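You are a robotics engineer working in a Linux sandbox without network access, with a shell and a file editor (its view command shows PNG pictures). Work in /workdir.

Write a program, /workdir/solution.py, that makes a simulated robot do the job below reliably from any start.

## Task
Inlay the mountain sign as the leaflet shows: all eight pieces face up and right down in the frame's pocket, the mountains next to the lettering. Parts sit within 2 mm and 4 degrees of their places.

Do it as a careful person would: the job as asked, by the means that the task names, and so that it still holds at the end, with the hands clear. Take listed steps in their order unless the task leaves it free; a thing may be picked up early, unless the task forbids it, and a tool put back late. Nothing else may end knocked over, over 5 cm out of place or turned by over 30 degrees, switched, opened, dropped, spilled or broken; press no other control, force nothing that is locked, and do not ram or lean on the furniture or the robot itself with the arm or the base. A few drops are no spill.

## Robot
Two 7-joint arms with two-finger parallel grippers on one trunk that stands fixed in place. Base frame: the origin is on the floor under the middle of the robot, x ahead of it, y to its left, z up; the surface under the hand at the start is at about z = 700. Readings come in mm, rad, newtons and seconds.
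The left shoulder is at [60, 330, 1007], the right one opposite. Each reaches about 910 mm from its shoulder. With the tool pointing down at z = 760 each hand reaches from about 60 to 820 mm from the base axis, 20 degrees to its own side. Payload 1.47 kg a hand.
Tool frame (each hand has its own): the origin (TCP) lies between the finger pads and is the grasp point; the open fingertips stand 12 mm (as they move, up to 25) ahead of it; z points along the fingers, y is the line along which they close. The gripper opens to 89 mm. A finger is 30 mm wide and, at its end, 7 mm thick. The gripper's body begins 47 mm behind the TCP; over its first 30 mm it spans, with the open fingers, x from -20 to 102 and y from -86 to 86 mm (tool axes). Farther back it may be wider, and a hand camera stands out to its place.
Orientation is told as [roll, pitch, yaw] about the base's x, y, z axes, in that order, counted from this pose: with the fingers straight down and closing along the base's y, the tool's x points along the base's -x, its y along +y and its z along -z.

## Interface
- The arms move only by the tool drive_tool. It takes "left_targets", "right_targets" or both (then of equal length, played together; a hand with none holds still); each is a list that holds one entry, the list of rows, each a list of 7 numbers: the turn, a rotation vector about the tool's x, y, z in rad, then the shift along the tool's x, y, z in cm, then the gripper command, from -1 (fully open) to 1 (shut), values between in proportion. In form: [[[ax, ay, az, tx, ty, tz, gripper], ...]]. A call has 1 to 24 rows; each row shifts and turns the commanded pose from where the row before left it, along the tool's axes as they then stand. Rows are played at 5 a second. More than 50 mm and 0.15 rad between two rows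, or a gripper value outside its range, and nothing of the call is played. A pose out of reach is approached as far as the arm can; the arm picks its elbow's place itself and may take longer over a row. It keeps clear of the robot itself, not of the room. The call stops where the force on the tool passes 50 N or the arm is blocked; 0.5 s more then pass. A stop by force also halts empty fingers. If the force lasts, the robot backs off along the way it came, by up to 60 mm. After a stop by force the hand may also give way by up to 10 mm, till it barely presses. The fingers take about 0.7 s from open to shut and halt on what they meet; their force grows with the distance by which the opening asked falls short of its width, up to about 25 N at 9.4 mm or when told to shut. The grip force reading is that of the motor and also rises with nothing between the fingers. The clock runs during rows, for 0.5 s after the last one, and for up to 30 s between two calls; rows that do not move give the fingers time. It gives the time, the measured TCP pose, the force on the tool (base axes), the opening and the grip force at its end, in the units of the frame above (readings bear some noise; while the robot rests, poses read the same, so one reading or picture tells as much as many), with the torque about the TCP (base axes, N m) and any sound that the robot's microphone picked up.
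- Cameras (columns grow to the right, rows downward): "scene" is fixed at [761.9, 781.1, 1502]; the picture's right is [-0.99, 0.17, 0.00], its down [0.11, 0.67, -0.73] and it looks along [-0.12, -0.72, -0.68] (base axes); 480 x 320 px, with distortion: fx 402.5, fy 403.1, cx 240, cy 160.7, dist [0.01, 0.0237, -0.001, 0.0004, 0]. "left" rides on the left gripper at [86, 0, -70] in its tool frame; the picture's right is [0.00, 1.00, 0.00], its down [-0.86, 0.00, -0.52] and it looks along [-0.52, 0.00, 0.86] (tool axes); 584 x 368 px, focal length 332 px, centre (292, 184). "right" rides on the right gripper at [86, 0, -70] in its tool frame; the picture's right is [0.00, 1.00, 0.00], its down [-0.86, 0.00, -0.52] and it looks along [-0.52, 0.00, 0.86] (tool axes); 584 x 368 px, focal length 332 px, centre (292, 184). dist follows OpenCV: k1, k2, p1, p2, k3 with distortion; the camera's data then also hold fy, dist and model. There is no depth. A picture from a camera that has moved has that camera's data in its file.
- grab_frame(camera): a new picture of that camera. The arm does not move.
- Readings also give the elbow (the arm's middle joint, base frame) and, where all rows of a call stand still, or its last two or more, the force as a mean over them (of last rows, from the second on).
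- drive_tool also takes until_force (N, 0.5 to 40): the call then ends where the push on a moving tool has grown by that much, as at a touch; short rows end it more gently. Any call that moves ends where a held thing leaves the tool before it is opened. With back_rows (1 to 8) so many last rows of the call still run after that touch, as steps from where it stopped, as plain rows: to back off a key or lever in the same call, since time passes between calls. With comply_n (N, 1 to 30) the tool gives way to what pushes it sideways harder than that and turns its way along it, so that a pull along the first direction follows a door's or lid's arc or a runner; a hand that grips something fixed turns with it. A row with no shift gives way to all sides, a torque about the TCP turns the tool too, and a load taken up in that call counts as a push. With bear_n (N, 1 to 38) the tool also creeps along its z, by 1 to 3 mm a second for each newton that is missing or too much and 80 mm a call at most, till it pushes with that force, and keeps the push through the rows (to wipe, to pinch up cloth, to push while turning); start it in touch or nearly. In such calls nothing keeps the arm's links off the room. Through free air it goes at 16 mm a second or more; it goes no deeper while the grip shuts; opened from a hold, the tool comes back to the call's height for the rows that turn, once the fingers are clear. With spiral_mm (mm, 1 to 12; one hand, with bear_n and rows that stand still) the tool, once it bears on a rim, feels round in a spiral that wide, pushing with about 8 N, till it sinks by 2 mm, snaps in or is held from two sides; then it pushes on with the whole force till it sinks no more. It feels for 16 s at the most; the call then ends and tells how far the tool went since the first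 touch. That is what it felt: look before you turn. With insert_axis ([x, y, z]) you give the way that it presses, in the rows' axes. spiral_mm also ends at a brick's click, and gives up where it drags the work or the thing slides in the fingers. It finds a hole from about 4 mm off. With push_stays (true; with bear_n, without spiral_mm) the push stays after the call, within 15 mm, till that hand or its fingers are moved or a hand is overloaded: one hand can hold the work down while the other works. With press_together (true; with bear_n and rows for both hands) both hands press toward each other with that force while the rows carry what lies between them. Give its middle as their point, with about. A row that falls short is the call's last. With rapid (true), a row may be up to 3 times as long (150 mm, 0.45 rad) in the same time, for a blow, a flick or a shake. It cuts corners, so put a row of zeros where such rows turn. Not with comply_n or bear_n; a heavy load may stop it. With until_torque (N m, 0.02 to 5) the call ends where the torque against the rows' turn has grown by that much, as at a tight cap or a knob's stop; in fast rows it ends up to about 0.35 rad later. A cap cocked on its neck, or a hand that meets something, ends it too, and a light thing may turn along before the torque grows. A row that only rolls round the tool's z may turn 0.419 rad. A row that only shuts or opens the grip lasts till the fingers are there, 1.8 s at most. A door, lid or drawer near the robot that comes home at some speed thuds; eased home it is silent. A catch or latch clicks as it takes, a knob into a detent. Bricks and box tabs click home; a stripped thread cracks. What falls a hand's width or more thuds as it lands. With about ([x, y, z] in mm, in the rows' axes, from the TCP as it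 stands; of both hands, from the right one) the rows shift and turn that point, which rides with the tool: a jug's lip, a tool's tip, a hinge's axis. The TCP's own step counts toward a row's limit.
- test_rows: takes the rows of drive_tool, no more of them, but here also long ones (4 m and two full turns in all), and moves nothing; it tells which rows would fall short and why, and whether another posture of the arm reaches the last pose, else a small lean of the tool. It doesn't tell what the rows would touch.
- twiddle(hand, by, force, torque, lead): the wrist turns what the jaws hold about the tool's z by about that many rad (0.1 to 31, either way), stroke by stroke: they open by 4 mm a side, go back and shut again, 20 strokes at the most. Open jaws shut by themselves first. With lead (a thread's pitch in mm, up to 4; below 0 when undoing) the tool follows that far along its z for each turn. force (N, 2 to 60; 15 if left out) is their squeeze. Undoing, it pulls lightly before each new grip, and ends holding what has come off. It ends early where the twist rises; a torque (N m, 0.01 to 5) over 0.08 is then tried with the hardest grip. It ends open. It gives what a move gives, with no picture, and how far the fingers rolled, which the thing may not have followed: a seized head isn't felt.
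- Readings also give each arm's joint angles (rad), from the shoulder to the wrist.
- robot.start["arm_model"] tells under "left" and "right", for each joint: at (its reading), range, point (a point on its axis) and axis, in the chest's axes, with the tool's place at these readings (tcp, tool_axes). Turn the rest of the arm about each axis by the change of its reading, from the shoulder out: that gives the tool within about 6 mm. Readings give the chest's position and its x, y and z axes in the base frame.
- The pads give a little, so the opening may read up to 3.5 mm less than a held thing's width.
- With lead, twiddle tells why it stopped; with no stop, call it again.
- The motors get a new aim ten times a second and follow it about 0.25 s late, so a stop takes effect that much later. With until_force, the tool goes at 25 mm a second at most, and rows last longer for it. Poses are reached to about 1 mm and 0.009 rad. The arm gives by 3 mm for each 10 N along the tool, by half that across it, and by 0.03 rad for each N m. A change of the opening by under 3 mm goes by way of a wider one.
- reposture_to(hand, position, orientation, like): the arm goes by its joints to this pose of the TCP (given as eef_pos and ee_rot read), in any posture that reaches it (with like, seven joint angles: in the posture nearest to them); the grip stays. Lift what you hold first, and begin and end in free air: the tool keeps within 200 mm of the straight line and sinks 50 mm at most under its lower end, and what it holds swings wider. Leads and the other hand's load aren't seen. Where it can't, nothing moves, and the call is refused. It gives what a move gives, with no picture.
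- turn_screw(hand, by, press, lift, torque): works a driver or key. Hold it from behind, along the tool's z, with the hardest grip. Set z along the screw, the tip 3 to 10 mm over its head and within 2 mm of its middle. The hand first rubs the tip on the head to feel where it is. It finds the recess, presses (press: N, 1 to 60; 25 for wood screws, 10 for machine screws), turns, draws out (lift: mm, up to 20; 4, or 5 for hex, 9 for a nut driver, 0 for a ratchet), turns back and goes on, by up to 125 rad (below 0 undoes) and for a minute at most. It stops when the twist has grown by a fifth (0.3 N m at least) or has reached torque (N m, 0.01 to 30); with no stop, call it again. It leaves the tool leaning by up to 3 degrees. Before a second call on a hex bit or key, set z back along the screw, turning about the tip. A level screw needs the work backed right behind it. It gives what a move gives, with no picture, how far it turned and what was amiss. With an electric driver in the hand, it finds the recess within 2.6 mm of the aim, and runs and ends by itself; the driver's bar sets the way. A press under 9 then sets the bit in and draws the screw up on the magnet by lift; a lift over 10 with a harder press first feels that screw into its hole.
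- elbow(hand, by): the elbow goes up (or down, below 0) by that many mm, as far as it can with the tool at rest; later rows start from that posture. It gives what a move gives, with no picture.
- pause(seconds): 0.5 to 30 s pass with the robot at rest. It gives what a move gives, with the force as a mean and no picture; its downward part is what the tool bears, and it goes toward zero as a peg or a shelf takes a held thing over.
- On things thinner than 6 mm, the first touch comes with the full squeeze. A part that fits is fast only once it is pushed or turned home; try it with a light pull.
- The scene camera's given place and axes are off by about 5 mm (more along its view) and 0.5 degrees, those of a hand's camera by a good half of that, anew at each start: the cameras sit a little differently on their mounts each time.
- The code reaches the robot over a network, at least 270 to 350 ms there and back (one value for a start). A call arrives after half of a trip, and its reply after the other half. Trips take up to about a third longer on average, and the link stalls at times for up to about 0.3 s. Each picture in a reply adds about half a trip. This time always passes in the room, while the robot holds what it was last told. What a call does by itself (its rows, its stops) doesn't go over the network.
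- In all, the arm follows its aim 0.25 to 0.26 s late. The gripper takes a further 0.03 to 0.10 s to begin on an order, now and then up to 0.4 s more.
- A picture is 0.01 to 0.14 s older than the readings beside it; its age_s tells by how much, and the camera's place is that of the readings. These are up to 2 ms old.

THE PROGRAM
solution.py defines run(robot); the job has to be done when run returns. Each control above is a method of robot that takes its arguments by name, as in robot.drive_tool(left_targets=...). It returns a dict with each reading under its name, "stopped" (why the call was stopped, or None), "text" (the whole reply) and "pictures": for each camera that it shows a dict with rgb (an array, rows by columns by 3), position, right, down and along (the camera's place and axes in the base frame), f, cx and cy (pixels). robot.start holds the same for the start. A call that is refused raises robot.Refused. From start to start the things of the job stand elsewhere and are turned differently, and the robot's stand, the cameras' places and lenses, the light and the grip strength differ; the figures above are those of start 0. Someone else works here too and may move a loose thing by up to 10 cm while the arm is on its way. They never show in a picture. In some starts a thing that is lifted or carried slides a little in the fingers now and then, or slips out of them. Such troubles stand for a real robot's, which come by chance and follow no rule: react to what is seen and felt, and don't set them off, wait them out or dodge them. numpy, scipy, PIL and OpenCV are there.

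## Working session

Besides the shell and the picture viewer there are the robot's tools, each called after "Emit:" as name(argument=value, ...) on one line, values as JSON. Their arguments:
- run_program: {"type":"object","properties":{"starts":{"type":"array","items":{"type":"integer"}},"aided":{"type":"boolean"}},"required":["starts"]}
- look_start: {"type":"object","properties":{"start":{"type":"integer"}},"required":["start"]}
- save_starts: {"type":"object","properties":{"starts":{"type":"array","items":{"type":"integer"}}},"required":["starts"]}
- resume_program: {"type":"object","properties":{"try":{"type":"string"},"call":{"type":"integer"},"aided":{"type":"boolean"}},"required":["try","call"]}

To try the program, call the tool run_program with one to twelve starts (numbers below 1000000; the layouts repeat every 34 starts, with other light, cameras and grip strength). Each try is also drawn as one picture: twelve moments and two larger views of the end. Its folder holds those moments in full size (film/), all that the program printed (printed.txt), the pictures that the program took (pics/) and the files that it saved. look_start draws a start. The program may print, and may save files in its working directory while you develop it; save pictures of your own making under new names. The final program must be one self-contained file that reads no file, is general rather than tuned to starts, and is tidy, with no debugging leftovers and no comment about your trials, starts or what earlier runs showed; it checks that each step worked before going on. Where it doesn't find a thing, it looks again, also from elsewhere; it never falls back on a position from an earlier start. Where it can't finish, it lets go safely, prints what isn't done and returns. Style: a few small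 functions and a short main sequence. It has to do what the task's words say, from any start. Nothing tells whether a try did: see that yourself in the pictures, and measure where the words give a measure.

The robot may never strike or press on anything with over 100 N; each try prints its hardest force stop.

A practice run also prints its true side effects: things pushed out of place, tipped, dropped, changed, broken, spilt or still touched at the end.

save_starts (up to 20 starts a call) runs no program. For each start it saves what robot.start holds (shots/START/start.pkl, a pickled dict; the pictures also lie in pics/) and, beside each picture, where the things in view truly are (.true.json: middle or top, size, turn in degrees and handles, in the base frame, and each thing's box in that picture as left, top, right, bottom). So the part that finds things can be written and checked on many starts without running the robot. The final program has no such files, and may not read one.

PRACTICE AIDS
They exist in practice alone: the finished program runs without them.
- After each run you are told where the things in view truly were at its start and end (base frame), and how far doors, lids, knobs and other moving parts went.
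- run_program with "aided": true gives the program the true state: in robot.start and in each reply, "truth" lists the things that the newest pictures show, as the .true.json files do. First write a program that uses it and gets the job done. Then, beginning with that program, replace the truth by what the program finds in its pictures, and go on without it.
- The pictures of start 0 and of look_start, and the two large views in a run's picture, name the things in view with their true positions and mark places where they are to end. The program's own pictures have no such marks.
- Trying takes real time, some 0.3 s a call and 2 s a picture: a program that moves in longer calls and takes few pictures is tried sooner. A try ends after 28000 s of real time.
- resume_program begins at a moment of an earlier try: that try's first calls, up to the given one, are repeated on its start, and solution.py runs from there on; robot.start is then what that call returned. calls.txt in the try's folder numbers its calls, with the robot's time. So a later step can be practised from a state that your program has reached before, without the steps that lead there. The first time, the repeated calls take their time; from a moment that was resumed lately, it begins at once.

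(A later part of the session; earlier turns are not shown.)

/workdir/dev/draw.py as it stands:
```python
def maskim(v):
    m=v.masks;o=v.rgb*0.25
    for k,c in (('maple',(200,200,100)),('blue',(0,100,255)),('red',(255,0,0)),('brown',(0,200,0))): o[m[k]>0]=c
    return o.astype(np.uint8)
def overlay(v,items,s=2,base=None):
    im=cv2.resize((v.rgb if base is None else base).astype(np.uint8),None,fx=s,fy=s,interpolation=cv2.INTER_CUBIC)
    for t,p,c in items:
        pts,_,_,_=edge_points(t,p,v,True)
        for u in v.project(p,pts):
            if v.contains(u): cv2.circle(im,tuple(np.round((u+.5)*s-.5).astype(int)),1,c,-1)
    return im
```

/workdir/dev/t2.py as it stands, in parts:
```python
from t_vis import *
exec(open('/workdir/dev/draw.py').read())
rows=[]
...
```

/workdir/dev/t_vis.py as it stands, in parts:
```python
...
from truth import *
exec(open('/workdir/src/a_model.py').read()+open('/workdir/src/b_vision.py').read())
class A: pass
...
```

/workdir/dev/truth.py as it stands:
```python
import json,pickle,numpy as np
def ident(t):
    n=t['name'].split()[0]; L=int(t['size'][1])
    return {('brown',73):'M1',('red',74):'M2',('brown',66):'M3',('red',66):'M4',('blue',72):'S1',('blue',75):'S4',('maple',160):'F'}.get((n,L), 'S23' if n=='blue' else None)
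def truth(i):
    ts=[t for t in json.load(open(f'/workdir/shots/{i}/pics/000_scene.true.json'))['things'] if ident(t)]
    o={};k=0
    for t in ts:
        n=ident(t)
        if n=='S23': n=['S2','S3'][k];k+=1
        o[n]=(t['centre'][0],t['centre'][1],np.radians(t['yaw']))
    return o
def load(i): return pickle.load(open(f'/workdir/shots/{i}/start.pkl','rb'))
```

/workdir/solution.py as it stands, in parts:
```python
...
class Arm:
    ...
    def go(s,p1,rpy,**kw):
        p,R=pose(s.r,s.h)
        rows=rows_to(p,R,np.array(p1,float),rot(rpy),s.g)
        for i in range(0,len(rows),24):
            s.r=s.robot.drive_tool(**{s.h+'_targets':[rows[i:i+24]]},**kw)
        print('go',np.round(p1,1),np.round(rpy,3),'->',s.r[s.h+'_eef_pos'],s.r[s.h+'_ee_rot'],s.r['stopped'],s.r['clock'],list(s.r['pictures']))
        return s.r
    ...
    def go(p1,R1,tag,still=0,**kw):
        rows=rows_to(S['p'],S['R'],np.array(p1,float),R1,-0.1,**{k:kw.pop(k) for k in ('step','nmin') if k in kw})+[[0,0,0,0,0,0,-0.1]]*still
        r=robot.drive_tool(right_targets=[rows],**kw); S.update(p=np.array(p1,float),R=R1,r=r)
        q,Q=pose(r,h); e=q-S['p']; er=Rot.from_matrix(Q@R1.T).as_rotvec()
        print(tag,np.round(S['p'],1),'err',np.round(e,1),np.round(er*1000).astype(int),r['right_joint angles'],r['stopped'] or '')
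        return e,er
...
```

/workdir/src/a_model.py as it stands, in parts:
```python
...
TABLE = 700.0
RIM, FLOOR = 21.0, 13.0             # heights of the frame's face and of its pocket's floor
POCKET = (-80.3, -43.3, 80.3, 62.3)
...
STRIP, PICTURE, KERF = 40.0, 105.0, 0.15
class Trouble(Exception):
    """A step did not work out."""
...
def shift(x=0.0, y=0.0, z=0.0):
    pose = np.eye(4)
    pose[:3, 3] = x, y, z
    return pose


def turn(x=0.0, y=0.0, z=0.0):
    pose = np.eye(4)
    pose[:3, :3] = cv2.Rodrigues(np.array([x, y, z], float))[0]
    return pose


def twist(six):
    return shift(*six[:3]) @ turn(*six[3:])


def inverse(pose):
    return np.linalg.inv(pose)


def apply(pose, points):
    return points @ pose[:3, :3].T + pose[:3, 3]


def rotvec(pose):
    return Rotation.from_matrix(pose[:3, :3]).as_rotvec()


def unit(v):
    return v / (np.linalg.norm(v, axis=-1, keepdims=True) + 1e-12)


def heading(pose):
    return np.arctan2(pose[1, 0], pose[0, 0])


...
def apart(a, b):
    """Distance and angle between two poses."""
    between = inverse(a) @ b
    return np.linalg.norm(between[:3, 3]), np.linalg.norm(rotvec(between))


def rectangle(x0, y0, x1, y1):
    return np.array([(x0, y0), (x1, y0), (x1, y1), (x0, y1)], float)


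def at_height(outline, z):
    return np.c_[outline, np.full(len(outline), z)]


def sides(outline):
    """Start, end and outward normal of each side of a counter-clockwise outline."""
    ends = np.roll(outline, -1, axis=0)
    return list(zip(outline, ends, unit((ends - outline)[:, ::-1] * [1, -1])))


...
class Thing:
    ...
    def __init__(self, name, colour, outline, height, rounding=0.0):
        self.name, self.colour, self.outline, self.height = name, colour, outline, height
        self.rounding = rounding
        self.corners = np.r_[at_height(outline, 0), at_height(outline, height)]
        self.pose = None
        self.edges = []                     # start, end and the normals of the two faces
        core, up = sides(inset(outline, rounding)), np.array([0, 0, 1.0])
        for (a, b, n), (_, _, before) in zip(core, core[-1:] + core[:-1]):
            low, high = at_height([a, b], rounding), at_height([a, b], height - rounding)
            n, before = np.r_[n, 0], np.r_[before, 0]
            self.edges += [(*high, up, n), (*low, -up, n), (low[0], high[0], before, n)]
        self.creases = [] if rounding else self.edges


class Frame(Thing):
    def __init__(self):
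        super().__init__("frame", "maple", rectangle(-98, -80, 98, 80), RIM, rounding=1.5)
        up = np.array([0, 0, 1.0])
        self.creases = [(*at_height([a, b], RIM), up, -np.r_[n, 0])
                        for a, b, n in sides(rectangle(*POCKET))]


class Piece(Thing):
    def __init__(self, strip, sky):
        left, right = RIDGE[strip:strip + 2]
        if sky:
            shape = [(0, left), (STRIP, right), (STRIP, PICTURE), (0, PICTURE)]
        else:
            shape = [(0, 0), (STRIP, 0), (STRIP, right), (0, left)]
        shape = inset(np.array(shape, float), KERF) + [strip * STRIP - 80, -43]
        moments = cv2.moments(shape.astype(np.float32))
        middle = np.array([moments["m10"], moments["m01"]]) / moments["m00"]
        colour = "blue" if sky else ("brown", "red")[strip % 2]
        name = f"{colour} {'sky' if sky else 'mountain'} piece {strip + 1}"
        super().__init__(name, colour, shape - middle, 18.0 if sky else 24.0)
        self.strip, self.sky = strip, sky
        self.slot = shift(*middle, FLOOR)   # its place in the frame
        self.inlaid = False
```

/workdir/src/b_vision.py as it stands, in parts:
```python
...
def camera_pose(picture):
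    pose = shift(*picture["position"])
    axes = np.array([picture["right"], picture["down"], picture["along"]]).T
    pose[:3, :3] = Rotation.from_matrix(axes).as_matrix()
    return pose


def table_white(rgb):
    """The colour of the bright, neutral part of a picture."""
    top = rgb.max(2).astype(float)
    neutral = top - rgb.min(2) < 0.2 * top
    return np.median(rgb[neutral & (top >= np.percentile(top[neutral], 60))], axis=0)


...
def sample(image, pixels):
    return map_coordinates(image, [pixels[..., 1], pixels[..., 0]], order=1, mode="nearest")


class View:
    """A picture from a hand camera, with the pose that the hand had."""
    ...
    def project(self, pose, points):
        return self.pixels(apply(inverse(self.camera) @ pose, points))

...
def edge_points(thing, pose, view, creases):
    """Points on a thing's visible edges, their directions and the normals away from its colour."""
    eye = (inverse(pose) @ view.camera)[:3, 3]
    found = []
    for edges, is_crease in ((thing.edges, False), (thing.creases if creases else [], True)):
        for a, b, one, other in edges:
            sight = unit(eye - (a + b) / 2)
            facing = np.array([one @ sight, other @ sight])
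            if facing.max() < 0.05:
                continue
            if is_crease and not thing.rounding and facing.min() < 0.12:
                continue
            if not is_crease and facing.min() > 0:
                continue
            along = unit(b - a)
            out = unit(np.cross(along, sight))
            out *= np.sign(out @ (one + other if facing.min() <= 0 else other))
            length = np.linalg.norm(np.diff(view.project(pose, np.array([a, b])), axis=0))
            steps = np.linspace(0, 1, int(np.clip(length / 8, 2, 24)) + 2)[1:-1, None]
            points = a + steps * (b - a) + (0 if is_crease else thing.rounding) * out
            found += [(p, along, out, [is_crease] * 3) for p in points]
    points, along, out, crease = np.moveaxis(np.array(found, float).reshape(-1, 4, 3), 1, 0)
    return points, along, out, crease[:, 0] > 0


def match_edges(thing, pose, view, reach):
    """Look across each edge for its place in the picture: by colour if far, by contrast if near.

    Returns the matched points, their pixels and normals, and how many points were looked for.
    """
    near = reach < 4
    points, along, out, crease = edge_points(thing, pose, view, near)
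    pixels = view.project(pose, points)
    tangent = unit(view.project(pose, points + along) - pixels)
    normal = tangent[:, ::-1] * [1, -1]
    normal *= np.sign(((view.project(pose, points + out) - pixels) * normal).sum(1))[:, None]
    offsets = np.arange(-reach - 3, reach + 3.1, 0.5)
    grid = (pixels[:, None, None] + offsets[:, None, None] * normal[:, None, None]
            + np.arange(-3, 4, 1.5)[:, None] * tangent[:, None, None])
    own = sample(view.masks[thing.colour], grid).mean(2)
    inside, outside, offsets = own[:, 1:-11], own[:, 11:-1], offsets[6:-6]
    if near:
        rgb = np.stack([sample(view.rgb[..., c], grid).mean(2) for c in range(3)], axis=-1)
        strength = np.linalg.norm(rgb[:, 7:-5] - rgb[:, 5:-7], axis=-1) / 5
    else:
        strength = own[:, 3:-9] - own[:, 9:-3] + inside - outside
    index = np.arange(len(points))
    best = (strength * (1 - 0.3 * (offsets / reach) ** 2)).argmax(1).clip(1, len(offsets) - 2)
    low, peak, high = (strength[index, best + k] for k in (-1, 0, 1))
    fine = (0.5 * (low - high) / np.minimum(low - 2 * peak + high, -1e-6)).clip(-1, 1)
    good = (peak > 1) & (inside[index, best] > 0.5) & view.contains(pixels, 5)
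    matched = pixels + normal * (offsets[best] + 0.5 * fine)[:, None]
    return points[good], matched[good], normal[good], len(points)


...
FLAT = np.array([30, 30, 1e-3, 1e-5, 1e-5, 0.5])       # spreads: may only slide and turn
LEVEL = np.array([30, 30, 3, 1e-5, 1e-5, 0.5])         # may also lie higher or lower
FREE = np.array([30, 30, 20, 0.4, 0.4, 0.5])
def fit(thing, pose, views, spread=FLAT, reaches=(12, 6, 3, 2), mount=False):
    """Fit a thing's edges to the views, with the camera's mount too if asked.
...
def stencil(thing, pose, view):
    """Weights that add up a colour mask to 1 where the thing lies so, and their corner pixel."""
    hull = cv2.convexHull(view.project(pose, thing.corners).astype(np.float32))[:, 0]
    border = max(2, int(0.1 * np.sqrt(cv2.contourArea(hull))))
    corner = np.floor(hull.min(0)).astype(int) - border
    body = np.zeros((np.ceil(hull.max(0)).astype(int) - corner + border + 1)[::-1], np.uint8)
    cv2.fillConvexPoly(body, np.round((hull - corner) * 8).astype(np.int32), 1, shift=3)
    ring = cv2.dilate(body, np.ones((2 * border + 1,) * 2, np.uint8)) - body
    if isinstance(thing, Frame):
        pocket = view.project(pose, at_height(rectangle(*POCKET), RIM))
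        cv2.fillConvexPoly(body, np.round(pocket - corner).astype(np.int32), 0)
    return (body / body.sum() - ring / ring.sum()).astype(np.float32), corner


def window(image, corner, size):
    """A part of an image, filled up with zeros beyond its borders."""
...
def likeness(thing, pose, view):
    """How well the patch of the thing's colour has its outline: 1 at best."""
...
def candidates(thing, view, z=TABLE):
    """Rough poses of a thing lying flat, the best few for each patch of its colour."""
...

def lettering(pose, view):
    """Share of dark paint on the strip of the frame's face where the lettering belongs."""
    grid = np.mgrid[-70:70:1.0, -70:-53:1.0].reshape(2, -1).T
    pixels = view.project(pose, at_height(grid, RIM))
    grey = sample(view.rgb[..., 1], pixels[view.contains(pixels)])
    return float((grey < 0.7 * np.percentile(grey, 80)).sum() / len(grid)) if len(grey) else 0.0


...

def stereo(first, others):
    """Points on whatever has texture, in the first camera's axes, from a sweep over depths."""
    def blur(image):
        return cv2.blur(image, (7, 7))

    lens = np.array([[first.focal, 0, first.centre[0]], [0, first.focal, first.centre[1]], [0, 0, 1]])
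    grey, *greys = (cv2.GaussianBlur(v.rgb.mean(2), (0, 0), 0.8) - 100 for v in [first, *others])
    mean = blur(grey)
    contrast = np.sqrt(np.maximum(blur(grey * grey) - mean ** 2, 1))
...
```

View /workdir/dev/a.png

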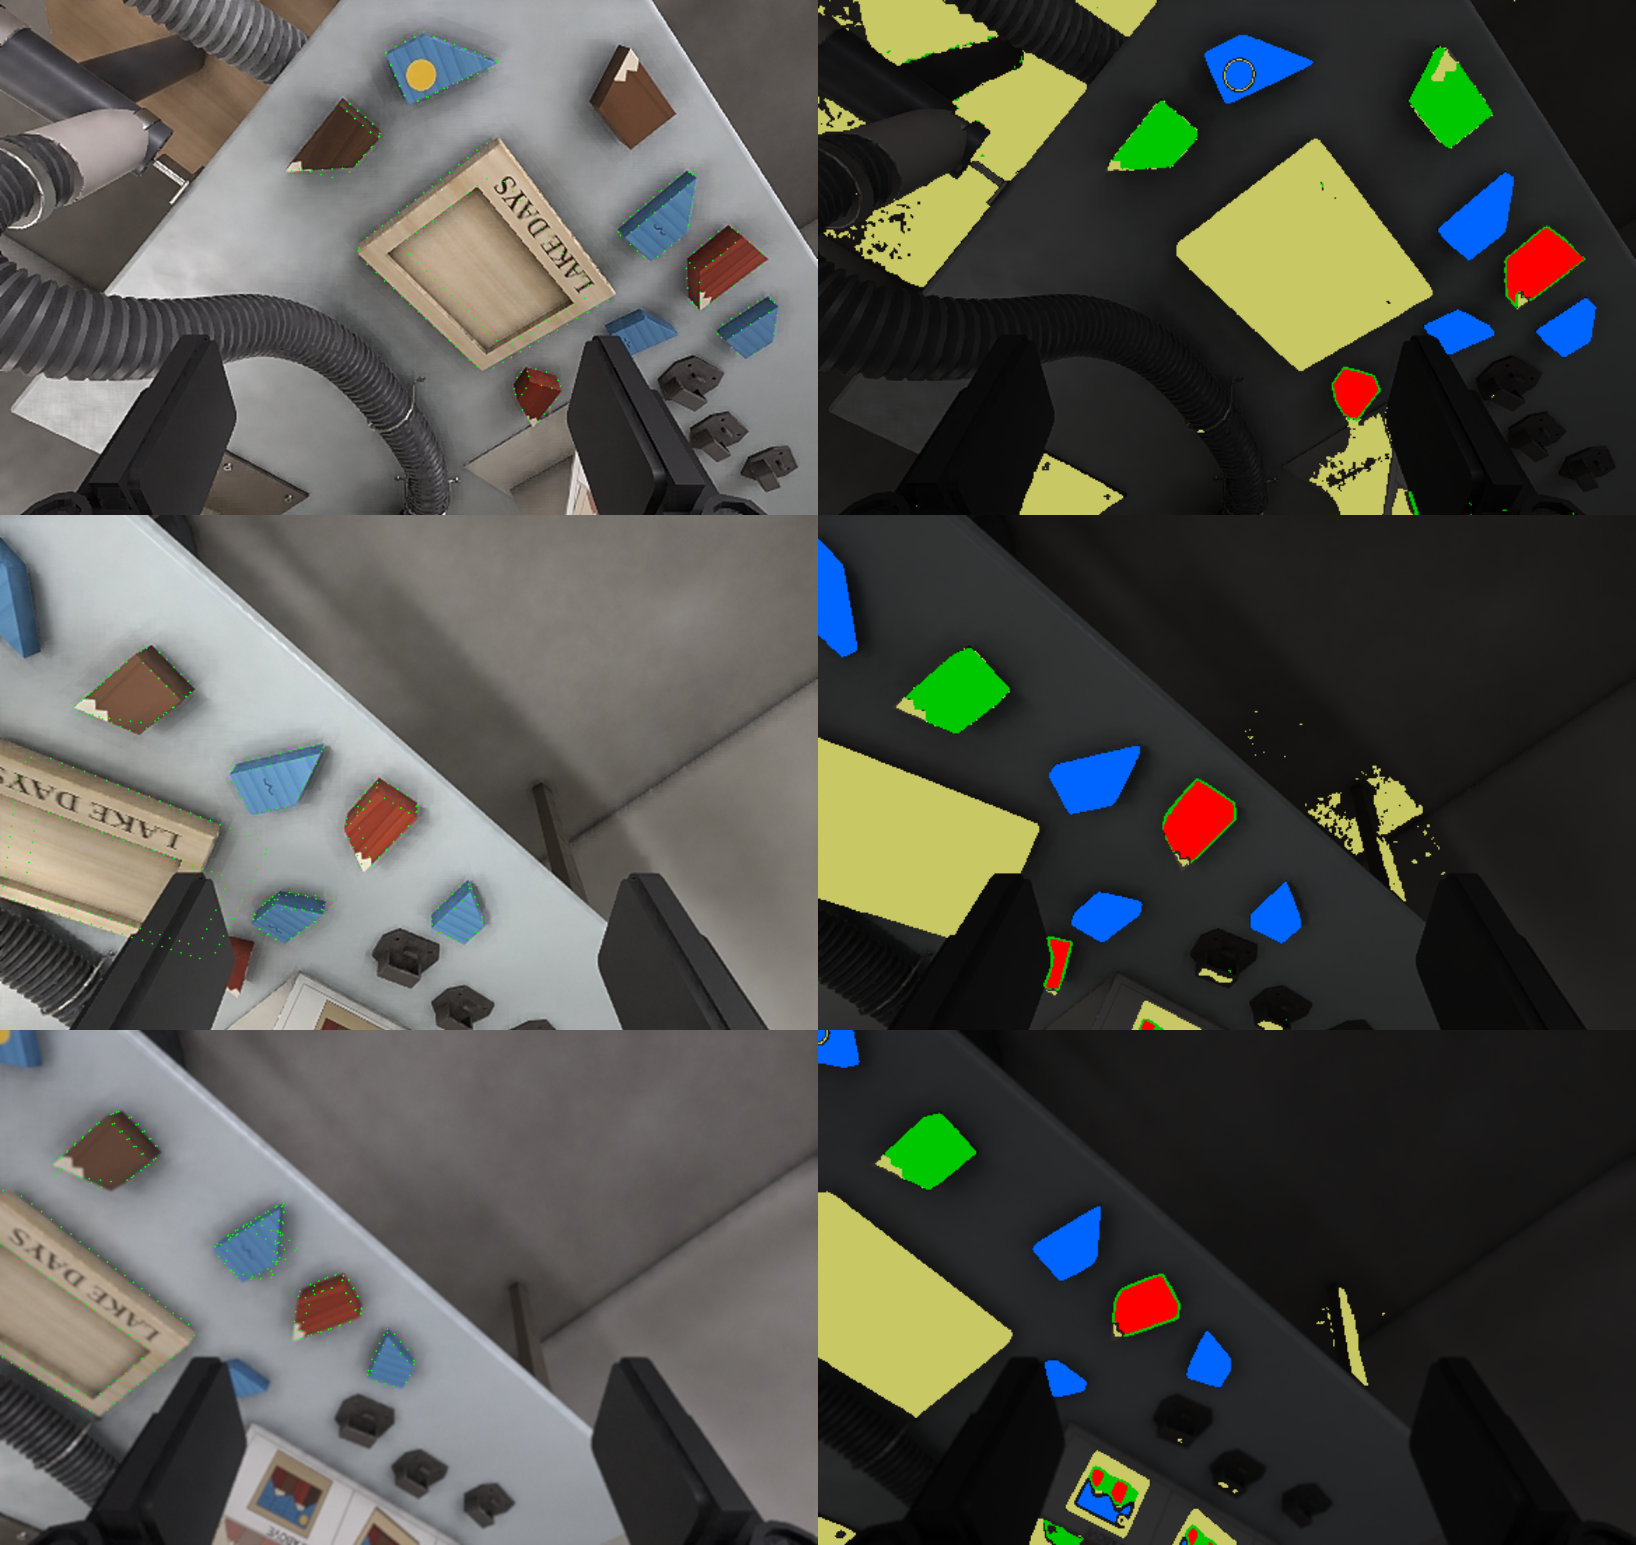

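```bash
cd /workdir; python3 - <<'E'
import re
a=open('src/a_model.py').read()
a=a.replace('''        self.creases = [] if rounding else self.edges
''','''        self.creases = [] if rounding else self.edges
        self.peak = None                    # the corner under a snow cap
        xs, ys = (np.arange(lo + 2, hi, 4.0) for lo, hi in zip(outline.min(0), outline.max(0)))
        grid = np.array([p for p in itertools.product(xs, ys)
                         if all((p - a) @ n < 0 for a, _, n in sides(outline))])
        rim = np.concatenate([np.linspace(a, b, int(np.linalg.norm(b - a) / 3))
                              for a, b, _ in sides(outline)])
        self.face = at_height(grid, height)
        self.skin = np.concatenate([self.face] + [at_height(rim, z)
                                                  for z in np.arange(height, 0, -7)])

    def snowy(self, points):
        if self.peak is None:
            return np.zeros(len(points), bool)
        return (np.linalg.norm(points - self.peak, axis=1) < 20) & (points[:, 2] > self.height - 1)
''')
a=a.replace('''        self.slot = shift(*middle, FLOOR)   # its place in the frame
''','''        self.slot = shift(*middle, FLOOR)   # its place in the frame
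        if not sky:
            self.peak = np.r_[max(self.outline, key=lambda p: p[1]), self.height]
''')
a=a.replace('''                        for a, b, n in sides(rectangle(*POCKET))]
''','''                        for a, b, n in sides(rectangle(*POCKET))]
        sunken = ((self.skin[:, :2] > POCKET[:2]) & (self.skin[:, :2] < POCKET[2:])).all(axis=1)
        self.skin[sunken, 2] = FLOOR
''')
open('src/a_model.py','w').write(a)
b=open('src/b_vision.py').read()
b=b.replace('''            found += [(p, along, out, [is_crease] * 3) for p in points]
    points, along, out, crease = np.moveaxis(np.array(found, float).reshape(-1, 4, 3), 1, 0)
    return points, along, out, crease[:, 0] > 0
''','''            found += [(p, along, out) for p in points[~thing.snowy(points)]]
    return np.moveaxis(np.array(found).reshape(-1, 3, 3), 1, 0)
''').replace("points, along, out, crease = edge_points","points, along, out = edge_points")
b=b.replace('''        cv2.fillConvexPoly(body, np.round(pocket - corner).astype(np.int32), 0)
''','''        cv2.fillConvexPoly(body, np.round(pocket - corner).astype(np.int32), 0)
    elif thing.peak is not None:
        snow = view.project(pose, np.r_[thing.face[thing.snowy(thing.face)], [thing.peak]])
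        cv2.fillConvexPoly(body, cv2.convexHull(np.round(snow - corner).astype(np.int32)), 0)
''')
i=b.index('def lettering');j=b.index('def stereo')
b=b[:i]+'''def painted(thing, pose, view):
    """Whether the frame's lettering or a mountain's snow shows where it belongs."""
    if isinstance(thing, Frame):
        strip = np.mgrid[-67:-55:1.0, -70:70:1.0][::-1].reshape(2, -1).T
        grey = sample(view.rgb[..., 1], view.project(pose, at_height(strip, RIM))).reshape(12, -1)
        return np.median(np.abs(grey[:, 4:] - grey[:, :-4]).mean(0)) > 0.06 * grey.mean()
    if thing.peak is None:
        return True
    grey = sample(view.rgb[..., 1], view.project(pose, thing.face))
    snow = np.linalg.norm(thing.face - thing.peak, axis=1) < 13
    own = sample(view.masks[thing.colour], view.project(pose, thing.face[snow]))
    return own.mean() < 0.5 and np.median(grey[snow]) > 1.6 * np.median(grey[~snow])


def quality(thing, pose, views, support):
    """How sure a fit is, from 0 to 1."""
    if not any(painted(thing, pose, view) for view in views):
        return 0.0
    return (support + np.mean([likeness(thing, pose, view) for view in views])) / 2


def sightings(thing, views, spread=LEVEL):
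    """Fitted poses at which the views may show a thing, each with its quality, the best first."""
    found = []
    for view in views:
        for pose in candidates(thing, view):
            if any(apart(pose, p)[0] < 8 and apart(pose, p)[1] < 0.2 for _, p in found):
                continue
            pose, _ = fit(thing, pose, [view], reaches=(12, 6))
            shown = sorted(views, key=lambda v: -likeness(thing, pose, v))[:3]
            pose, support = fit(thing, pose, shown, spread, reaches=(6, 3, 2))
            found.append((quality(thing, pose, shown, support), pose))
    return sorted(found, key=lambda f: -f[0])


'''+b[j:]
b=b.replace("LEVEL = np.array([30, 30, 3,","LEVEL = np.array([30, 30, 2,")
open('src/b_vision.py','w').write(b)
d=open('dev/draw.py').read().replace("pts,_,_,_=","pts,_,_=");open('dev/draw.py','w').write(d)
E
cat > src/c_arm.py <<'E'
# ---------------------------------------------------------------- the arms

UPPER_ARM, FOREARM, FOREARM_KINK, WRIST_OFFSET, TOOL_LENGTH = 297.7, 351.2, 0.222, 76.0, 246.6
EASY_STRETCH, FULL_STRETCH, ROLL_LIMIT = 630.0, 642.0, 2.75
OPEN, SHUT = 89.0, 0.0
HIGH = 1030.0                       # the hands pass over everything at this height


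def tool(azimuth, lean=0.0):
    """Fingers down, the camera looking along the azimuth, the tips swung that way by lean."""
    return turn(z=azimuth) @ turn(y=-lean) @ np.diag([-1.0, 1, -1, 1])


def fingertip(gap):
    """How far the fingertips stand ahead of the TCP: they move on arcs."""
    return np.sqrt(55 ** 2 - (gap / 2 - 9) ** 2) - 29.3


def hand_boxes(gap):
    """Boxes round the half of the hand with y > 0, as lower and upper corners in tool axes."""
    tip, inner = fingertip(gap), gap / 2
    return np.array([[(-15, inner, tip - 17), (15, inner + 7.5, tip)],
                     [(-16, inner, tip - 45), (16, inner + 14, tip - 17)],
                     [(-20, 0, tip - 110), (20, inner + 38, tip - 45)],
                     [(-38, 0, -150), (38, 55, -77)],
                     [(20, 0, -115), (103, 20, -47)],
                     [(-48, 0, -290), (48, 48, -150)]])


def box_distance(boxes, points):
    beyond = np.maximum(boxes[:, None, 0] - points, points - boxes[:, None, 1])
    return (np.linalg.norm(np.maximum(beyond, 0), axis=2) + np.minimum(beyond.max(2), 0)).min(0)


def glide(start, end, laps=0, step=40.0):
    """Poses on a straight line, eased in and out, with so many extra turns about the tool."""
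    axis = np.cross(start[:3, 2], end[:3, 2])
    swing = unit(axis) * np.arctan2(np.linalg.norm(axis), start[:3, 2] @ end[:3, 2])
    spin = heading(inverse(turn(*swing) @ start) @ end) + 2 * np.pi * laps
    way = end[:3, 3] - start[:3, 3]
    rows = max(np.linalg.norm(way) / step, np.hypot(spin, np.linalg.norm(swing)) / 0.14)
    shares = np.ones(max(1, int(np.ceil(rows))))
    shares = np.r_[0.5, shares, 0.5] if rows > 1 else shares
    poses = []
    for share in np.cumsum(shares) / shares.sum():
        pose = turn(*swing * share) @ start @ turn(z=spin * share)
        pose[:3, 3] = start[:3, 3] + way * share
        poses.append(pose)
    return poses


class Arm:
    def __init__(self, robot, side):
        self.robot, self.side = robot, side
        self.reading = robot.start
        self.gap = OPEN                     # the opening last asked for
        self.shoulder = (np.array(robot.start["chest position"])
                         + robot.start["arm_model"][side]["point"][0])
        picture = robot.start["pictures"][side]
        self.white = table_white(picture["rgb"])
        self.given_mount = inverse(self.pose) @ camera_pose(picture)
        self.mount = self.given_mount       # refined by calibrate()
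        self.calibrated = False

    def read(self, name):
        return self.reading[f"{self.side}_{name}"]

    @property
    def pose(self):
        pose = shift(*self.read("eef_pos"))
        pose[:3, :3] = Rotation.from_euler("xyz", self.read("ee_rot")).as_matrix()
        return pose @ tool(0)

    @property
    def roll(self):
        """The last joint's angle about the tool's z."""
        return self.read("joint angles")[6] * (1 if self.side == "right" else -1)

    def posture(self, pose):
        """Stretch from shoulder to wrist, last joint's angle, wrist and forearm, elbow up."""
        x, _, z, tcp = pose[:3].T
        flange = tcp - TOOL_LENGTH * z
        forearm = unit(flange - self.shoulder)
        for _ in range(3):
            outward = unit(forearm - (forearm @ z) * z)
            wrist = flange - WRIST_OFFSET * outward
            stretch = np.linalg.norm(wrist - self.shoulder)
            line = (wrist - self.shoulder) / stretch
            cosine = (stretch ** 2 + FOREARM ** 2 - UPPER_ARM ** 2) / (2 * stretch * FOREARM)
            bend = np.arccos(min(cosine, 1)) + FOREARM_KINK
            forearm = line * np.cos(bend) - unit([0, 0, 1] - line * line[2]) * np.sin(bend)
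        return stretch, np.arctan2(-outward @ pose[:3, 1], outward @ x), wrist, forearm

    def reaches(self, pose, limit=EASY_STRETCH):
        stretch, roll, _, forearm = self.posture(pose)
        return 220 < stretch < limit and abs(roll) < ROLL_LIMIT and forearm @ pose[:3, 2] < 0.985

    def line(self, start, roll, end, step=40.0):
        """A glide that turns the way the last joint allows, and that joint's angle at its end."""
        rolls = np.unwrap([roll] + [self.posture(p)[1] for p in [start] + glide(start, end)])
        final = self.posture(end)[1]
        return glide(start, end, round((final - rolls[-1]) / (2 * np.pi)), step), final

    def rows(self, poses):
        grip = 1 - 2 * self.gap / OPEN
        steps = [inverse(a) @ b for a, b in zip([self.pose] + poses, poses)]
        return [[*map(float, rotvec(s)), *map(float, s[:3, 3] / 10), float(grip)] for s in steps]

    def can_follow(self, legs):
        """Ask the robot whether it gets through these paths, one after the other."""
        each = 24 // len(legs)
        poses = [leg[k] for leg in legs
                 for k in np.unique(np.linspace(-1, len(leg) - 1, each + 1)[1:].clip(0).astype(int))]
        reply = self.robot.test_rows(**{f"{self.side}_targets": [self.rows(poses)]})
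        return "short" not in reply["text"]

    def drive(self, poses, rest=0, **options):
        """Go through the poses. Returns why the robot stopped early, or None."""
        rows = self.rows(poses + poses[-1:] * rest)
        for first in range(0, len(rows), 24):
            targets = {f"{self.side}_targets": [rows[first:first + 24]]}
            self.reading = self.robot.drive_tool(**targets, **options)
            if self.reading["stopped"]:
                break
        return self.reading["stopped"]

    def follow(self, poses):
        """Go through free air."""
        stopped = self.drive(poses, rest=2)
        if stopped or apart(self.pose, poses[-1])[0] > 10 or apart(self.pose, poses[-1])[1] > 0.08:
            raise Trouble(stopped or f"the {self.side} arm fell short")

    def move(self, pose, step=15.0):
        self.follow(glide(self.pose, pose, step=step))

    def feel(self, pose, force, step=4.0):
        """Go slowly toward a pose and stop at a touch. Returns whether something stopped it."""
        return bool(self.drive(glide(self.pose, pose, step=step), until_force=force))

    def settle(self, pose, tolerance=0.35):
        """Take up the play in the joints with small steps."""
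        for _ in range(8):
            miss = inverse(self.pose) @ pose
            if max(np.abs(miss[:3, 3]) * [1, 1, 0.7]) < tolerance and apart(self.pose, pose)[1] < 0.009:
                break
            self.drive([self.pose @ twist(0.7 * np.r_[miss[:3, 3], rotvec(miss)])])

    def grip(self, gap):
        self.gap = gap
        self.drive([self.pose], rest=2)

    def look(self):
        return View(self, self.robot.grab_frame(camera=self.side)["pictures"][self.side])


E
cat > src/d_plan.py <<'E'
# ---------------------------------------------------------------- planning

PINCH, DEEP = 4.5, 12.0             # how far below a piece's face the fingertips grip
WIDTH = STRIP - 2 * KERF


class Bench:
    """What is known of the work place, and which arm is at work."""

    def __init__(self, robot):
        self.arms = [Arm(robot, "left"), Arm(robot, "right")]
        self.frame = Frame()
        self.pieces = [Piece(strip, sky) for sky in (False, True) for strip in range(4)]
        self.scans = {}                     # stereo points by the view they were taken from
        self.ground = []                    # places where things were seen to lie on the table
        self.active = None
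        self.refresh()

    def refresh(self, without=None):
        """Gather the points that the hand has to keep clear of, each with a margin."""
        for piece in self.pieces:
            if piece.inlaid:
                piece.pose = self.frame.pose @ piece.slot
        things = [t for t in [self.frame, *self.pieces] if t.pose is not None and t is not without]
        known = np.concatenate([np.zeros((0, 3))] + [apply(t.pose, t.skin) for t in things])
        other = np.concatenate([np.zeros((0, 3))] + list(self.scans.values()))
        self.points = np.r_[known, other]
        self.margins = np.r_[np.zeros(len(known)), np.clip((other[:, 2] - TABLE) / 8, 2, 8)]
        self.tree = cKDTree(self.points)

    def clearance(self, arm, pose, gap, load=None, above=0.0):
        """Free distance round the hand, its forearm and its load (corners in tool axes)."""
        boxes = hand_boxes(gap)
        if load is not None:
            load = np.c_[load[:, 0], np.abs(load[:, 1]), load[:, 2]]
            boxes = np.r_[boxes, [[load.min(0) * [1, 0, 1], load.max(0)]]]
        _, _, wrist, forearm = arm.posture(pose)
        links = wrist - np.outer([0, 70, 140, 210], forearm)
        free = min(60.0, self.tree.query(links)[0].min() - 68)
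        local = apply(inverse(pose), self.points)
        local[:, 1] = np.abs(local[:, 1])
        near = ((local > boxes[:, 0].min(0) - 30) & (local < boxes[:, 1].max(0) + 30)).all(axis=1)
        near &= self.points[:, 2] > above
        if near.any():
            free = min(free, (box_distance(boxes, local[near]) - self.margins[near]).min())
        up = pose[2, :3] * [1, 0, 1] - [0, abs(pose[2, 1]), 0]
        lowest = np.minimum(boxes[2:6, 0] * up, boxes[2:6, 1] * up).sum(1).min() + pose[2, 3]
        return min(free, lowest - TABLE - 5)


def raised(arm, pose, height):
    """The pose lifted to a height, and drawn toward the shoulder as far as the arm needs."""
    pose = shift(z=max(0, height - pose[2, 3])) @ pose
    inward = unit((arm.shoulder - pose[:3, 3]) * [1, 1, 0])
    for _ in range(40):
        if arm.posture(pose)[0] < FULL_STRETCH:
            break
        pose = shift(*inward * 8) @ pose
    return pose


def route(bench, arm, start, roll, end, gap, load=None):
    """The lowest clear way between two poses in free air, as a list of poses."""
    wanted = min([20] + [bench.clearance(arm, p, gap, load) for p in (start, end)]) - 2
    ways = []
    lowest = max(start[2, 3], end[2, 3])
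    for height in [0, *np.arange(lowest + 20, HIGH, 50), HIGH]:
        stops = [start, raised(arm, start, height), raised(arm, end, height), end]
        path, angle = [], roll
        for a, b in zip(stops, stops[1:]):
            if np.abs(a - b).max() > 1e-3:
                leg, angle = arm.line(a, angle, b, step=40.0 if load is None else 30.0)
                path += leg
        path = path or [end]
        free = min(bench.clearance(arm, p, gap, load) for p in path)
        if free >= wanted:
            return path
        ways.append((free, path))
    free, path = max(ways, key=lambda w: w[0])
    if free < min(wanted, 3):
        raise Trouble("no clear way")
    return path


def viewpoints(bench, arm, target, distance, roll=None, lean=0.0, lowest=TABLE + 60):
    """Hand poses with the camera aimed at a point, those near this roll and lean first."""
    roll, found = arm.roll if roll is None else roll, []
    for azimuth, extra in itertools.product(np.radians(np.arange(0, 360, 15)),
                                            (0, -0.2, 0.2, -0.4, 0.4)):
        pose = tool(azimuth, lean + extra)
        pose = shift(*target - apply(pose @ arm.mount, np.array([0, 0, distance]))) @ pose
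        if arm.reaches(pose, EASY_STRETCH - 15) and pose[2, 3] > lowest:
            found.append((abs(arm.posture(pose)[1] - roll) + 5 * abs(extra), pose))
    return (pose for _, pose in sorted(found, key=lambda f: f[0])
            if bench.clearance(arm, pose, OPEN) > 25)


def pad_points(width, azimuth, lean, depth):
    """Tool pose that puts the pads' lowest corner so deep under z = 0, and the pad under z = 0."""
    pad = np.mgrid[-15:15.1:1.0, 0:1, -30:0.1:0.5].reshape(3, -1).T + [0, 0, fingertip(width)]
    pose = tool(azimuth, lean)
    pad = apply(pose, pad)
    rise = -depth - pad[:, 2].min()
    return shift(z=rise) @ pose, pad[pad[:, 2] + rise < 0]


def pinch(piece, azimuth, lean):
    """Tool pose in a piece's axes for a grip on the top of its two parallel sides.

    The fingers then fit over the neighbours: they stay short of the piece's underside by more
    than the pocket is shallower than it, and beside a sky piece they stay behind the peaks.
    """
    pose, pad = pad_points(WIDTH, azimuth, lean, PINCH)
    ys = np.sort(piece.outline[:, 1])
    if piece.sky:
        along = ys[1] + 4 - pad_points(WIDTH, azimuth, lean, DEEP)[1][:, 1].min()
    else:
        along = min(0, ys[2] - 14) - pad[:, 1].mean()
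    across = (piece.outline[:, 0].min() + piece.outline[:, 0].max()) / 2
    return shift(across, along, piece.height) @ pose


def holds(piece):
    """Deep grips with one pad flat on a side: tool pose in the piece's axes, width and strain."""
    for a, b, normal in sides(piece.outline):
        depths = (a - piece.outline) @ normal
        width, along = depths.max(), unit(b - a)
        opposite = piece.outline[depths > width - 0.01] @ along
        low, high = max(a @ along, opposite.min()), min(b @ along, opposite.max())
        parallel = len(opposite) == 2
        if normal[0] < -0.99 or not (parallel or a @ along + 3 < low < b @ along - 3):
            continue
        spot = np.clip(0, low + 8, high - 8) if parallel else low
        middle = along * spot + normal * (a @ normal - width / 2)
        for flip, skew, lean in itertools.product((0, np.pi), (0, -0.15, 0.15),
                                                  np.radians(np.arange(-45, 46, 5))):
            azimuth = np.arctan2(along[1], along[0]) + flip + skew
            pose, pad = pad_points(width, azimuth, lean, DEEP + 4 * abs(lean))
            strain = 2 * abs(lean) + 3 * abs(skew) + (0 if parallel else 0.6)
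            yield shift(*middle - pad[:, :2].mean(0), piece.height) @ pose, width, strain


class Plan:
    """One pick and place: the tool's pose in the piece's axes, and where the piece is to go."""

    def __init__(self, arm, grasp, width, cost, limit, goal=None):
        self.arm, self.grasp, self.width, self.cost, self.limit = arm, grasp, width, cost, limit
        self.goal = goal                    # a pose on the table, or None for its slot
        self.gap = None


def hover(pose):
    """Where the hand waits before a grasp: back along the fingers, with the piece in view."""
    return pose @ shift(z=-60)


def overhead(arm, pose):
    """Where the hand carries a piece to or from this pose."""
    return raised(arm, pose, pose[2, 3] + 50)


def room_to_grasp(bench, plan, place):
    """The best opening of the fingers for a piece at a place, and the clearance with it."""
    pose, best = place @ plan.grasp, (-np.inf, None)
    if not (plan.arm.reaches(pose, plan.limit) and plan.arm.reaches(hover(pose), plan.limit)):
        return best
    for spare in (9.0, 6.0, 3.5):
        gap = plan.width + 2 * spare
        free = min(bench.clearance(plan.arm, pose @ shift(z=-back), gap) for back in (0, 30, 60))
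        best = max(best, (min(free, spare - 1), gap))
        if free > 5:
            break
    return best


def slot_plans(bench, piece):
    """Pinches with which an arm can put a piece into its slot, the most comfortable first."""
    plans = []
    for arm, azimuth, lean in itertools.product(bench.arms, (np.pi / 2, -np.pi / 2),
                                                np.radians(np.arange(-20, 21, 4))):
        grasp = pinch(piece, azimuth, lean)
        pose = bench.frame.pose @ piece.slot @ grasp
        if not (arm.reaches(pose, EASY_STRETCH + 5) and arm.reaches(shift(z=50) @ pose, FULL_STRETCH)):
            continue
        free = bench.clearance(arm, pose, WIDTH + 10, above=TABLE + 42)
        if free > 4:
            cost = (12 * lean ** 2 + 2 * abs(lean) + max(0, arm.posture(pose)[0] - 600) / 50
                    + max(0, 20 - free) / 10 + 0.4 * (arm is not bench.active)
                    + 0.3 * (not arm.calibrated))
            plans.append(Plan(arm, grasp, WIDTH, cost, EASY_STRETCH + 5))
    return sorted(plans, key=lambda p: p.cost)


def direct_plans(bench, piece):
    """Ways to take a piece from where it lies straight into its slot."""
    plans, possible = [], slot_plans(bench, piece)
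    for plan in possible:
        if plan.cost > possible[0].cost + 1.5:
            break
        free, plan.gap = room_to_grasp(bench, plan, piece.pose)
        if free >= 2:
            rolls = [plan.arm.posture(place @ plan.grasp)[1]
                     for place in (piece.pose, bench.frame.pose @ piece.slot)]
            extra = max(0, 5 - free) / 5 + 0.1 * abs(rolls[0] - rolls[1])
            plans.append((plan.cost + extra, plan))
    return [plan for _, plan in sorted(plans, key=lambda p: p[0])]


def free_spots(bench):
    """Points of the table among the places where things have lain, the roomiest first."""
    hull = cv2.convexHull(np.array(bench.ground, np.float32))
    (x0, y0), (x1, y1) = hull.min(0)[0], hull.max(0)[0]
    spots = np.array([p for p in itertools.product(np.arange(x0, x1, 12.0), np.arange(y0, y1, 12.0))
                      if cv2.pointPolygonTest(hull, tuple(map(float, p)), True) > -5])
    room = cKDTree(bench.points[:, :2]).query(spots)[0]
    chosen = []
    for spot in spots[np.argsort(-room)][:(room > 30).sum()]:
        if all(np.linalg.norm(spot - other) > 30 for other in chosen):
            chosen.append(spot)
    return chosen[:12]


def resting_place(bench, piece, plan):
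    """Where a piece held by this plan can be laid so that it can be inlaid from there."""
    onward, best = slot_plans(bench, piece)[:8], (np.inf, None)
    flat = cKDTree(bench.points[:, :2])
    for spot, extra in itertools.product(free_spots(bench), (0, -0.5, 0.5, -1, 1, -2, 2, np.pi)):
        place = shift(*spot, TABLE) @ turn(z=heading(bench.frame.pose) + extra)
        margin = flat.query(apply(place, piece.skin)[:, :2])[0].min()
        cost = 0.3 * abs(extra) + max(0, 25 - margin) / 15
        if margin < 8 or cost >= best[0] or room_to_grasp(bench, plan, place)[0] < 4:
            continue
        then = next((p for p in onward if room_to_grasp(bench, p, place)[0] >= 4), None)
        cost += then.cost - onward[0].cost if then else 5
        best = min(best, (cost, place), key=lambda b: b[0])
    return best[1]


def fetch_plans(bench, piece):
    """Ways to bring a piece from an awkward place to a better one on the table."""
    plans = []
    for arm, (grasp, width, strain) in itertools.product(bench.arms, list(holds(piece))):
        plan = Plan(arm, grasp, width, strain, FULL_STRETCH)
        free, plan.gap = room_to_grasp(bench, plan, piece.pose)
        if free > 0:
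            plan.cost += (max(0, 6 - free) / 2 + 0.3 * (arm is not bench.active)
                          + max(0, arm.posture(piece.pose @ grasp)[0] - 615) / 30)
            plans.append(plan)
    for plan in sorted(plans, key=lambda p: p.cost)[:15]:
        plan.goal = resting_place(bench, piece, plan)
        if plan.goal is not None:
            yield plan


E
cat > src/e_job.py <<'E'
# ---------------------------------------------------------------- the job

def travel(bench, arm, pose, load=None):
    arm.follow(route(bench, arm, arm.pose, arm.roll, pose, arm.gap, load))


def park(bench, arm):
    """Take a hand up and back to its shoulder, out of the other's way."""
    place = shift(arm.shoulder[0] + 240, arm.shoulder[1] * 1.05, HIGH + 10)
    if apart(arm.pose, place)[0] > 30:
        poses = [place @ tool(azimuth) for azimuth in np.radians(np.arange(0, 360, 10))]
        pose = min(filter(arm.reaches, poses), key=lambda p: abs(arm.posture(p)[1] - arm.roll))
        if arm.pose[2, 3] < HIGH - 10:
            travel(bench, arm, raised(arm, arm.pose, HIGH))
        travel(bench, arm, pose)


def use(bench, arm):
    if bench.active is not arm:
        park(bench, next(other for other in bench.arms if other is not arm))
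        bench.active = arm


def look_at(bench, arm, target, distance, **wishes):
    """Take a picture of a point from the first viewpoint that the arm gets to."""
    for pose in itertools.islice(viewpoints(bench, arm, target, distance, **wishes), 6):
        path = route(bench, arm, arm.pose, arm.roll, pose, arm.gap)
        if arm.can_follow([path]):
            arm.follow(path)
            return arm.look()
    raise Trouble("no viewpoint")


def nearest_arm(bench, point):
    return min(bench.arms, key=lambda arm: np.linalg.norm(point - arm.shoulder))


def find_frame(bench, views):
    """Look for the frame in these views, then from high over the rest of the table."""
    sweep = iter([(500, 150), (500, -150), (500, 400), (650, 0), (350, 0), (500, -400)])
    while True:
        found = sorted((s for view in views for s in sightings(bench.frame, [view])),
                       key=lambda s: -s[0])
        log("frame", [round(s[0], 2) for s in found])
        if found and found[0][0] > 0.65:
            bench.frame.pose = found[0][1]
            return bench.refresh()
        spot = next(sweep, None)
        if spot is None:
            raise Trouble("the frame is not in sight")
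        target = np.array([*spot, TABLE])
        use(bench, nearest_arm(bench, target))
        views = [look_at(bench, bench.active, target, 480, lowest=HIGH - 40)]


def calibrate(bench, arm, views=()):
    """Find how the camera really sits on the hand, from near views of the frame."""
    views, side = list(views), np.sign(arm.roll)
    for roll, lean, distance in ((2.5, -0.3, 270), (1.8, 0.15, 240), (0.9, -0.2, 230)):
        views.append(look_at(bench, arm, apply(bench.frame.pose, np.array([0, 0, RIM])), distance,
                             roll=side * roll, lean=lean))
    pose, support = fit(bench.frame, bench.frame.pose, views, LEVEL, (16, 8, 4, 3, 2, 2), mount=True)
    log("calibrated", arm.side, support, inverse(arm.given_mount) @ arm.mount, pose)
    if support < 0.6:
        arm.mount = arm.given_mount
        raise Trouble("the frame does not look the same from all sides")
    bench.frame.pose, arm.calibrated = pose, True


def find_pieces(bench, views):
    """Give each loose piece the best sighting that no other piece fits better."""
    loose = [piece for piece in bench.pieces if not piece.inlaid]
    taken = [piece.pose for piece in bench.pieces if piece.inlaid]
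    found = [(score, piece, pose) for piece in loose for score, pose in sightings(piece, views)]
    for score, piece, pose in sorted(found, key=lambda f: -f[0]):
        if score > 0.7 and piece in loose and all(apart(pose, other)[0] > 25 for other in taken):
            log("found", piece.name, score, pose)
            piece.pose = pose
            loose.remove(piece)
            taken.append(pose)
    bench.refresh()
    return [piece for piece in bench.pieces if not piece.inlaid and piece not in loose]


def scan(bench, arm, target):
    """Three pictures from high up and a little apart, and the points that they show in depth."""
    first = look_at(bench, arm, target, 520, lean=0.1, lowest=HIGH - 40)
    inward = unit((arm.shoulder - first.hand[:3, 3]) * [1, 1, 0])
    others = []
    for step in (45 * inward, np.cross([0, 0, 45], inward)):
        arm.move(shift(*step) @ first.hand, step=30)
        others.append(arm.look())
    return [first, *others]


def survey(bench):
    """Find the frame, the pieces and whatever else stands near them."""
    arm = nearest_arm(bench, bench.frame.pose[:3, 3])
    use(bench, arm)
    arm.grip(SHUT)
    stations = [scan(bench, arm, apply(bench.frame.pose, np.array([x, -20, 0]))) for x in (150, -150)]
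    views = [view for station in stations for view in station]
    arm.white = table_white(np.concatenate([view.rgb for view in views]))
    clouds = [stereo(station[0], station[1:]) for station in stations]
    bench.frame.pose = sightings(bench.frame, views)[0][1]
    note_obstacles(bench, stations, clouds)
    calibrate(bench, arm, views)
    find_pieces(bench, views)
    bench.ground = [thing.pose[:2, 3] for thing in [bench.frame, *bench.pieces] if thing.pose is not None]
    note_obstacles(bench, stations, clouds)


def note_obstacles(bench, stations, clouds):
    """Keep the stereo points that stand over the table and belong to neither frame nor piece."""
    points = np.concatenate([apply(s[0].camera, cloud) for s, cloud in zip(stations, clouds)])
    points = points[points[:, 2] > TABLE + 10]
    points = points[np.unique(np.round(points / 5), axis=0, return_index=True)[1]]
    things = [t for t in [bench.frame, *bench.pieces] if t.pose is not None]
    own = cKDTree(np.concatenate([apply(t.pose, t.skin) for t in things]))
    bench.scans = {0: points[own.query(points)[0] > 12]}
    bench.refresh()


E
cat > dev/logpatch.py <<'E'
import pickle as _pk
np.set_printoptions(precision=2,suppress=True,linewidth=200)
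def _fmt(x):
    if isinstance(x,np.ndarray) and x.shape==(4,4):
        r=rotvec(x)
        if abs(x[2,2])>.5 and x[2,2]>0: return f"<{x[0,3]:.1f} {x[1,3]:.1f} {x[2,3]:.1f} yaw {np.degrees(heading(x)):.1f} tilt {np.degrees(x[2,0]):.1f},{np.degrees(x[2,1]):.1f}>"
        return f"<{x[0,3]:.1f} {x[1,3]:.1f} {x[2,3]:.1f} az {np.degrees(np.arctan2(-x[1,0],-x[0,0])):.1f} z {x[0,2]:.2f},{x[1,2]:.2f}>"
    if isinstance(x,(float,np.floating)): return f"{x:.2f}"
    if isinstance(x,(list,tuple)): return '['+' '.join(map(_fmt,x))+']'
    return str(x)
_S={'n':0,'clock':0,'views':[]}
def log(*a): print(f"[{_S['n']} {_S['clock']:.0f}s]",*map(_fmt,a))
class _Proxy:
    def __init__(s,r): s._r=r; s.start=r.start; s.Refused=r.Refused
    def __getattr__(s,k):
        f=getattr(s._r,k)
        def g(**kw):
            _S['n']+=1; r=f(**kw); _S['clock']=r.get('clock',_S['clock'])
            if k=='test_rows' and 'short' in r['text']: log('  test:',r['text'][:260])
            if k=='test_rows' and _S.get('t') is None: _S['t']=1; log('  test text:',r['text'][:200])
            if r.get('stopped') and 'as much as was asked' not in r['stopped']: log('  STOP',r['stopped'][:200])
            return r
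        return g
_look=Arm.look
def _look2(self):
    pic=self.robot.grab_frame(camera=self.side)["pictures"][self.side]
    _S['views'].append(dict(n=_S['n'],side=self.side,pic={k:v for k,v in pic.items() if k!='rgb'},jpg=cv2.imencode('.png',pic['rgb'])[1],given=self.given_mount,mount=self.mount,white=self.white))
    return View(self,pic)
Arm.look=_look2
_follow=Arm.follow
def _follow2(self,poses):
    try: _follow(self,poses)
    finally:
        if len(poses)>6:
            s,r,_,_=self.posture(self.pose)
            log('  at',self.side,self.pose,f'stretch {s:.0f} roll {r:.2f}/{self.roll:.2f}',self.read('joint angles'),'elbow',self.read('elbow'))
Arm.follow=_follow2
_run=run
_Bench=Bench
class Bench(_Bench):
    def __init__(s,r): _Bench.__init__(s,r); _S['bench']=s
def run(robot):
    try: _run(_Proxy(robot))
    finally:
        b=_S.get('bench')
        _pk.dump(dict(views=_S['views'],scans=b.scans,poses=[t.pose for t in [b.frame,*b.pieces]],ground=b.ground),open('dbg.pkl','wb'))
E
cat > dev/main_survey.py <<'E'
def run(robot):
    bench = Bench(robot)
    find_frame(bench, [View(arm, robot.start["pictures"][arm.side]) for arm in bench.arms])
    survey(bench)
    import time
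    for piece in bench.pieces:
        if piece.pose is None: log('MISSING',piece.name); continue
        t=time.time(); bench.refresh(without=piece)
        d=direct_plans(bench,piece)
        log(piece.name,len(d),[(p.arm.side,p.cost,p.gap,p.grasp) for p in d[:1]],time.time()-t)
        if not d:
            p=next(fetch_plans(bench,piece),None)
            log('   fetch',p and (p.arm.side,p.cost,p.gap,p.grasp,p.goal),time.time()-t)
E
cat src/[a-e]_*.py dev/main_survey.py dev/logpatch.py > solution.py; python3 dev/t_vis.py 0 12
```

```text
0 F 0.82/0.35 M1 0.00/0.80 M2 0.87/0.61 M3 0.90/0.00 M4 0.00/0.56 S1 0.68/0.70 S2 0.92/0.67 S3 0.94/0.75 S4 0.97/0.64 3.0
1 F 0.97/0.00 M1 0.50/0.72 M2 0.77/0.58 M3 0.79/0.53 M4 0.73/0.64 S1 0.00/0.73 S2 0.82/0.69 S3 0.95/0.75 S4 0.95/0.60 3.4
2 F 0.91/0.00 M1 0.88/0.67 M2 0.72/0.58 M3 0.91/0.73 M4 0.72/0.66 S1 0.00/0.66 S2 0.85/0.70 S3 0.87/0.69 S4 0.94/0.60 3.3
3 F 0.95/0.00 M1 0.59/0.64 M2 0.81/0.40 M3 0.75/0.47 M4 0.00/0.62 S1 0.00/0.68 S2 0.83/0.64 S3 0.91/0.69 S4 0.95/0.62 3.6
4 F 0.96/0.00 M1 0.79/0.82 M2 0.70/0.58 M3 0.88/0.65 M4 0.72/0.74 S1 0.70/0.67 S2 0.84/0.76 S3 0.91/0.77 S4 0.93/0.59 3.8
5 F 0.90/0.00 M1 0.77/0.73 M2 0.80/0.59 M3 0.88/0.79 M4 0.73/0.64 S1 0.83/0.67 S2 0.89/0.67 S3 0.83/0.73 S4 0.94/0.66 4.6
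6 F 0.85/0.63 M1 0.90/0.83 M2 0.89/0.60 M3 0.98/0.76 M4 0.00/0.72 S1 0.86/0.70 S2 0.95/0.73 S3 0.93/0.69 S4 0.96/0.67 4.8
7 F 0.90/0.00 M1 0.85/0.72 M2 0.77/0.63 M3 0.84/0.81 M4 0.77/0.68 S1 0.85/0.68 S2 0.84/0.73 S3 0.85/0.76 S4 0.95/0.70 4.4
8 F 0.85/0.00 M1 0.83/0.79 M2 0.72/0.59 M3 0.86/0.69 M4 0.76/0.57 S1 0.85/0.74 S2 0.93/0.68 S3 0.93/0.69 S4 0.95/0.59 5.1
9 F 0.88/0.00 M1 0.91/0.79 M2 0.89/0.64 M3 0.94/0.77 M4 0.79/0.77 S1 0.87/0.68 S2 0.87/0.81 S3 0.90/0.75 S4 0.85/0.68 5.2
10 F 0.70/0.23 M1 0.79/0.71 M2 0.81/0.64 M3 0.88/0.73 M4 0.63/0.66 S1 0.90/0.66 S2 0.87/0.68 S3 0.89/0.76 S4 0.90/0.62 3.9
11 F 0.82/0.00 M1 0.70/0.78 M2 0.84/0.60 M3 0.94/0.66 M4 0.00/0.75 S1 0.89/0.70 S2 0.90/0.73 S3 0.91/0.74 S4 0.93/0.61 3.0
```

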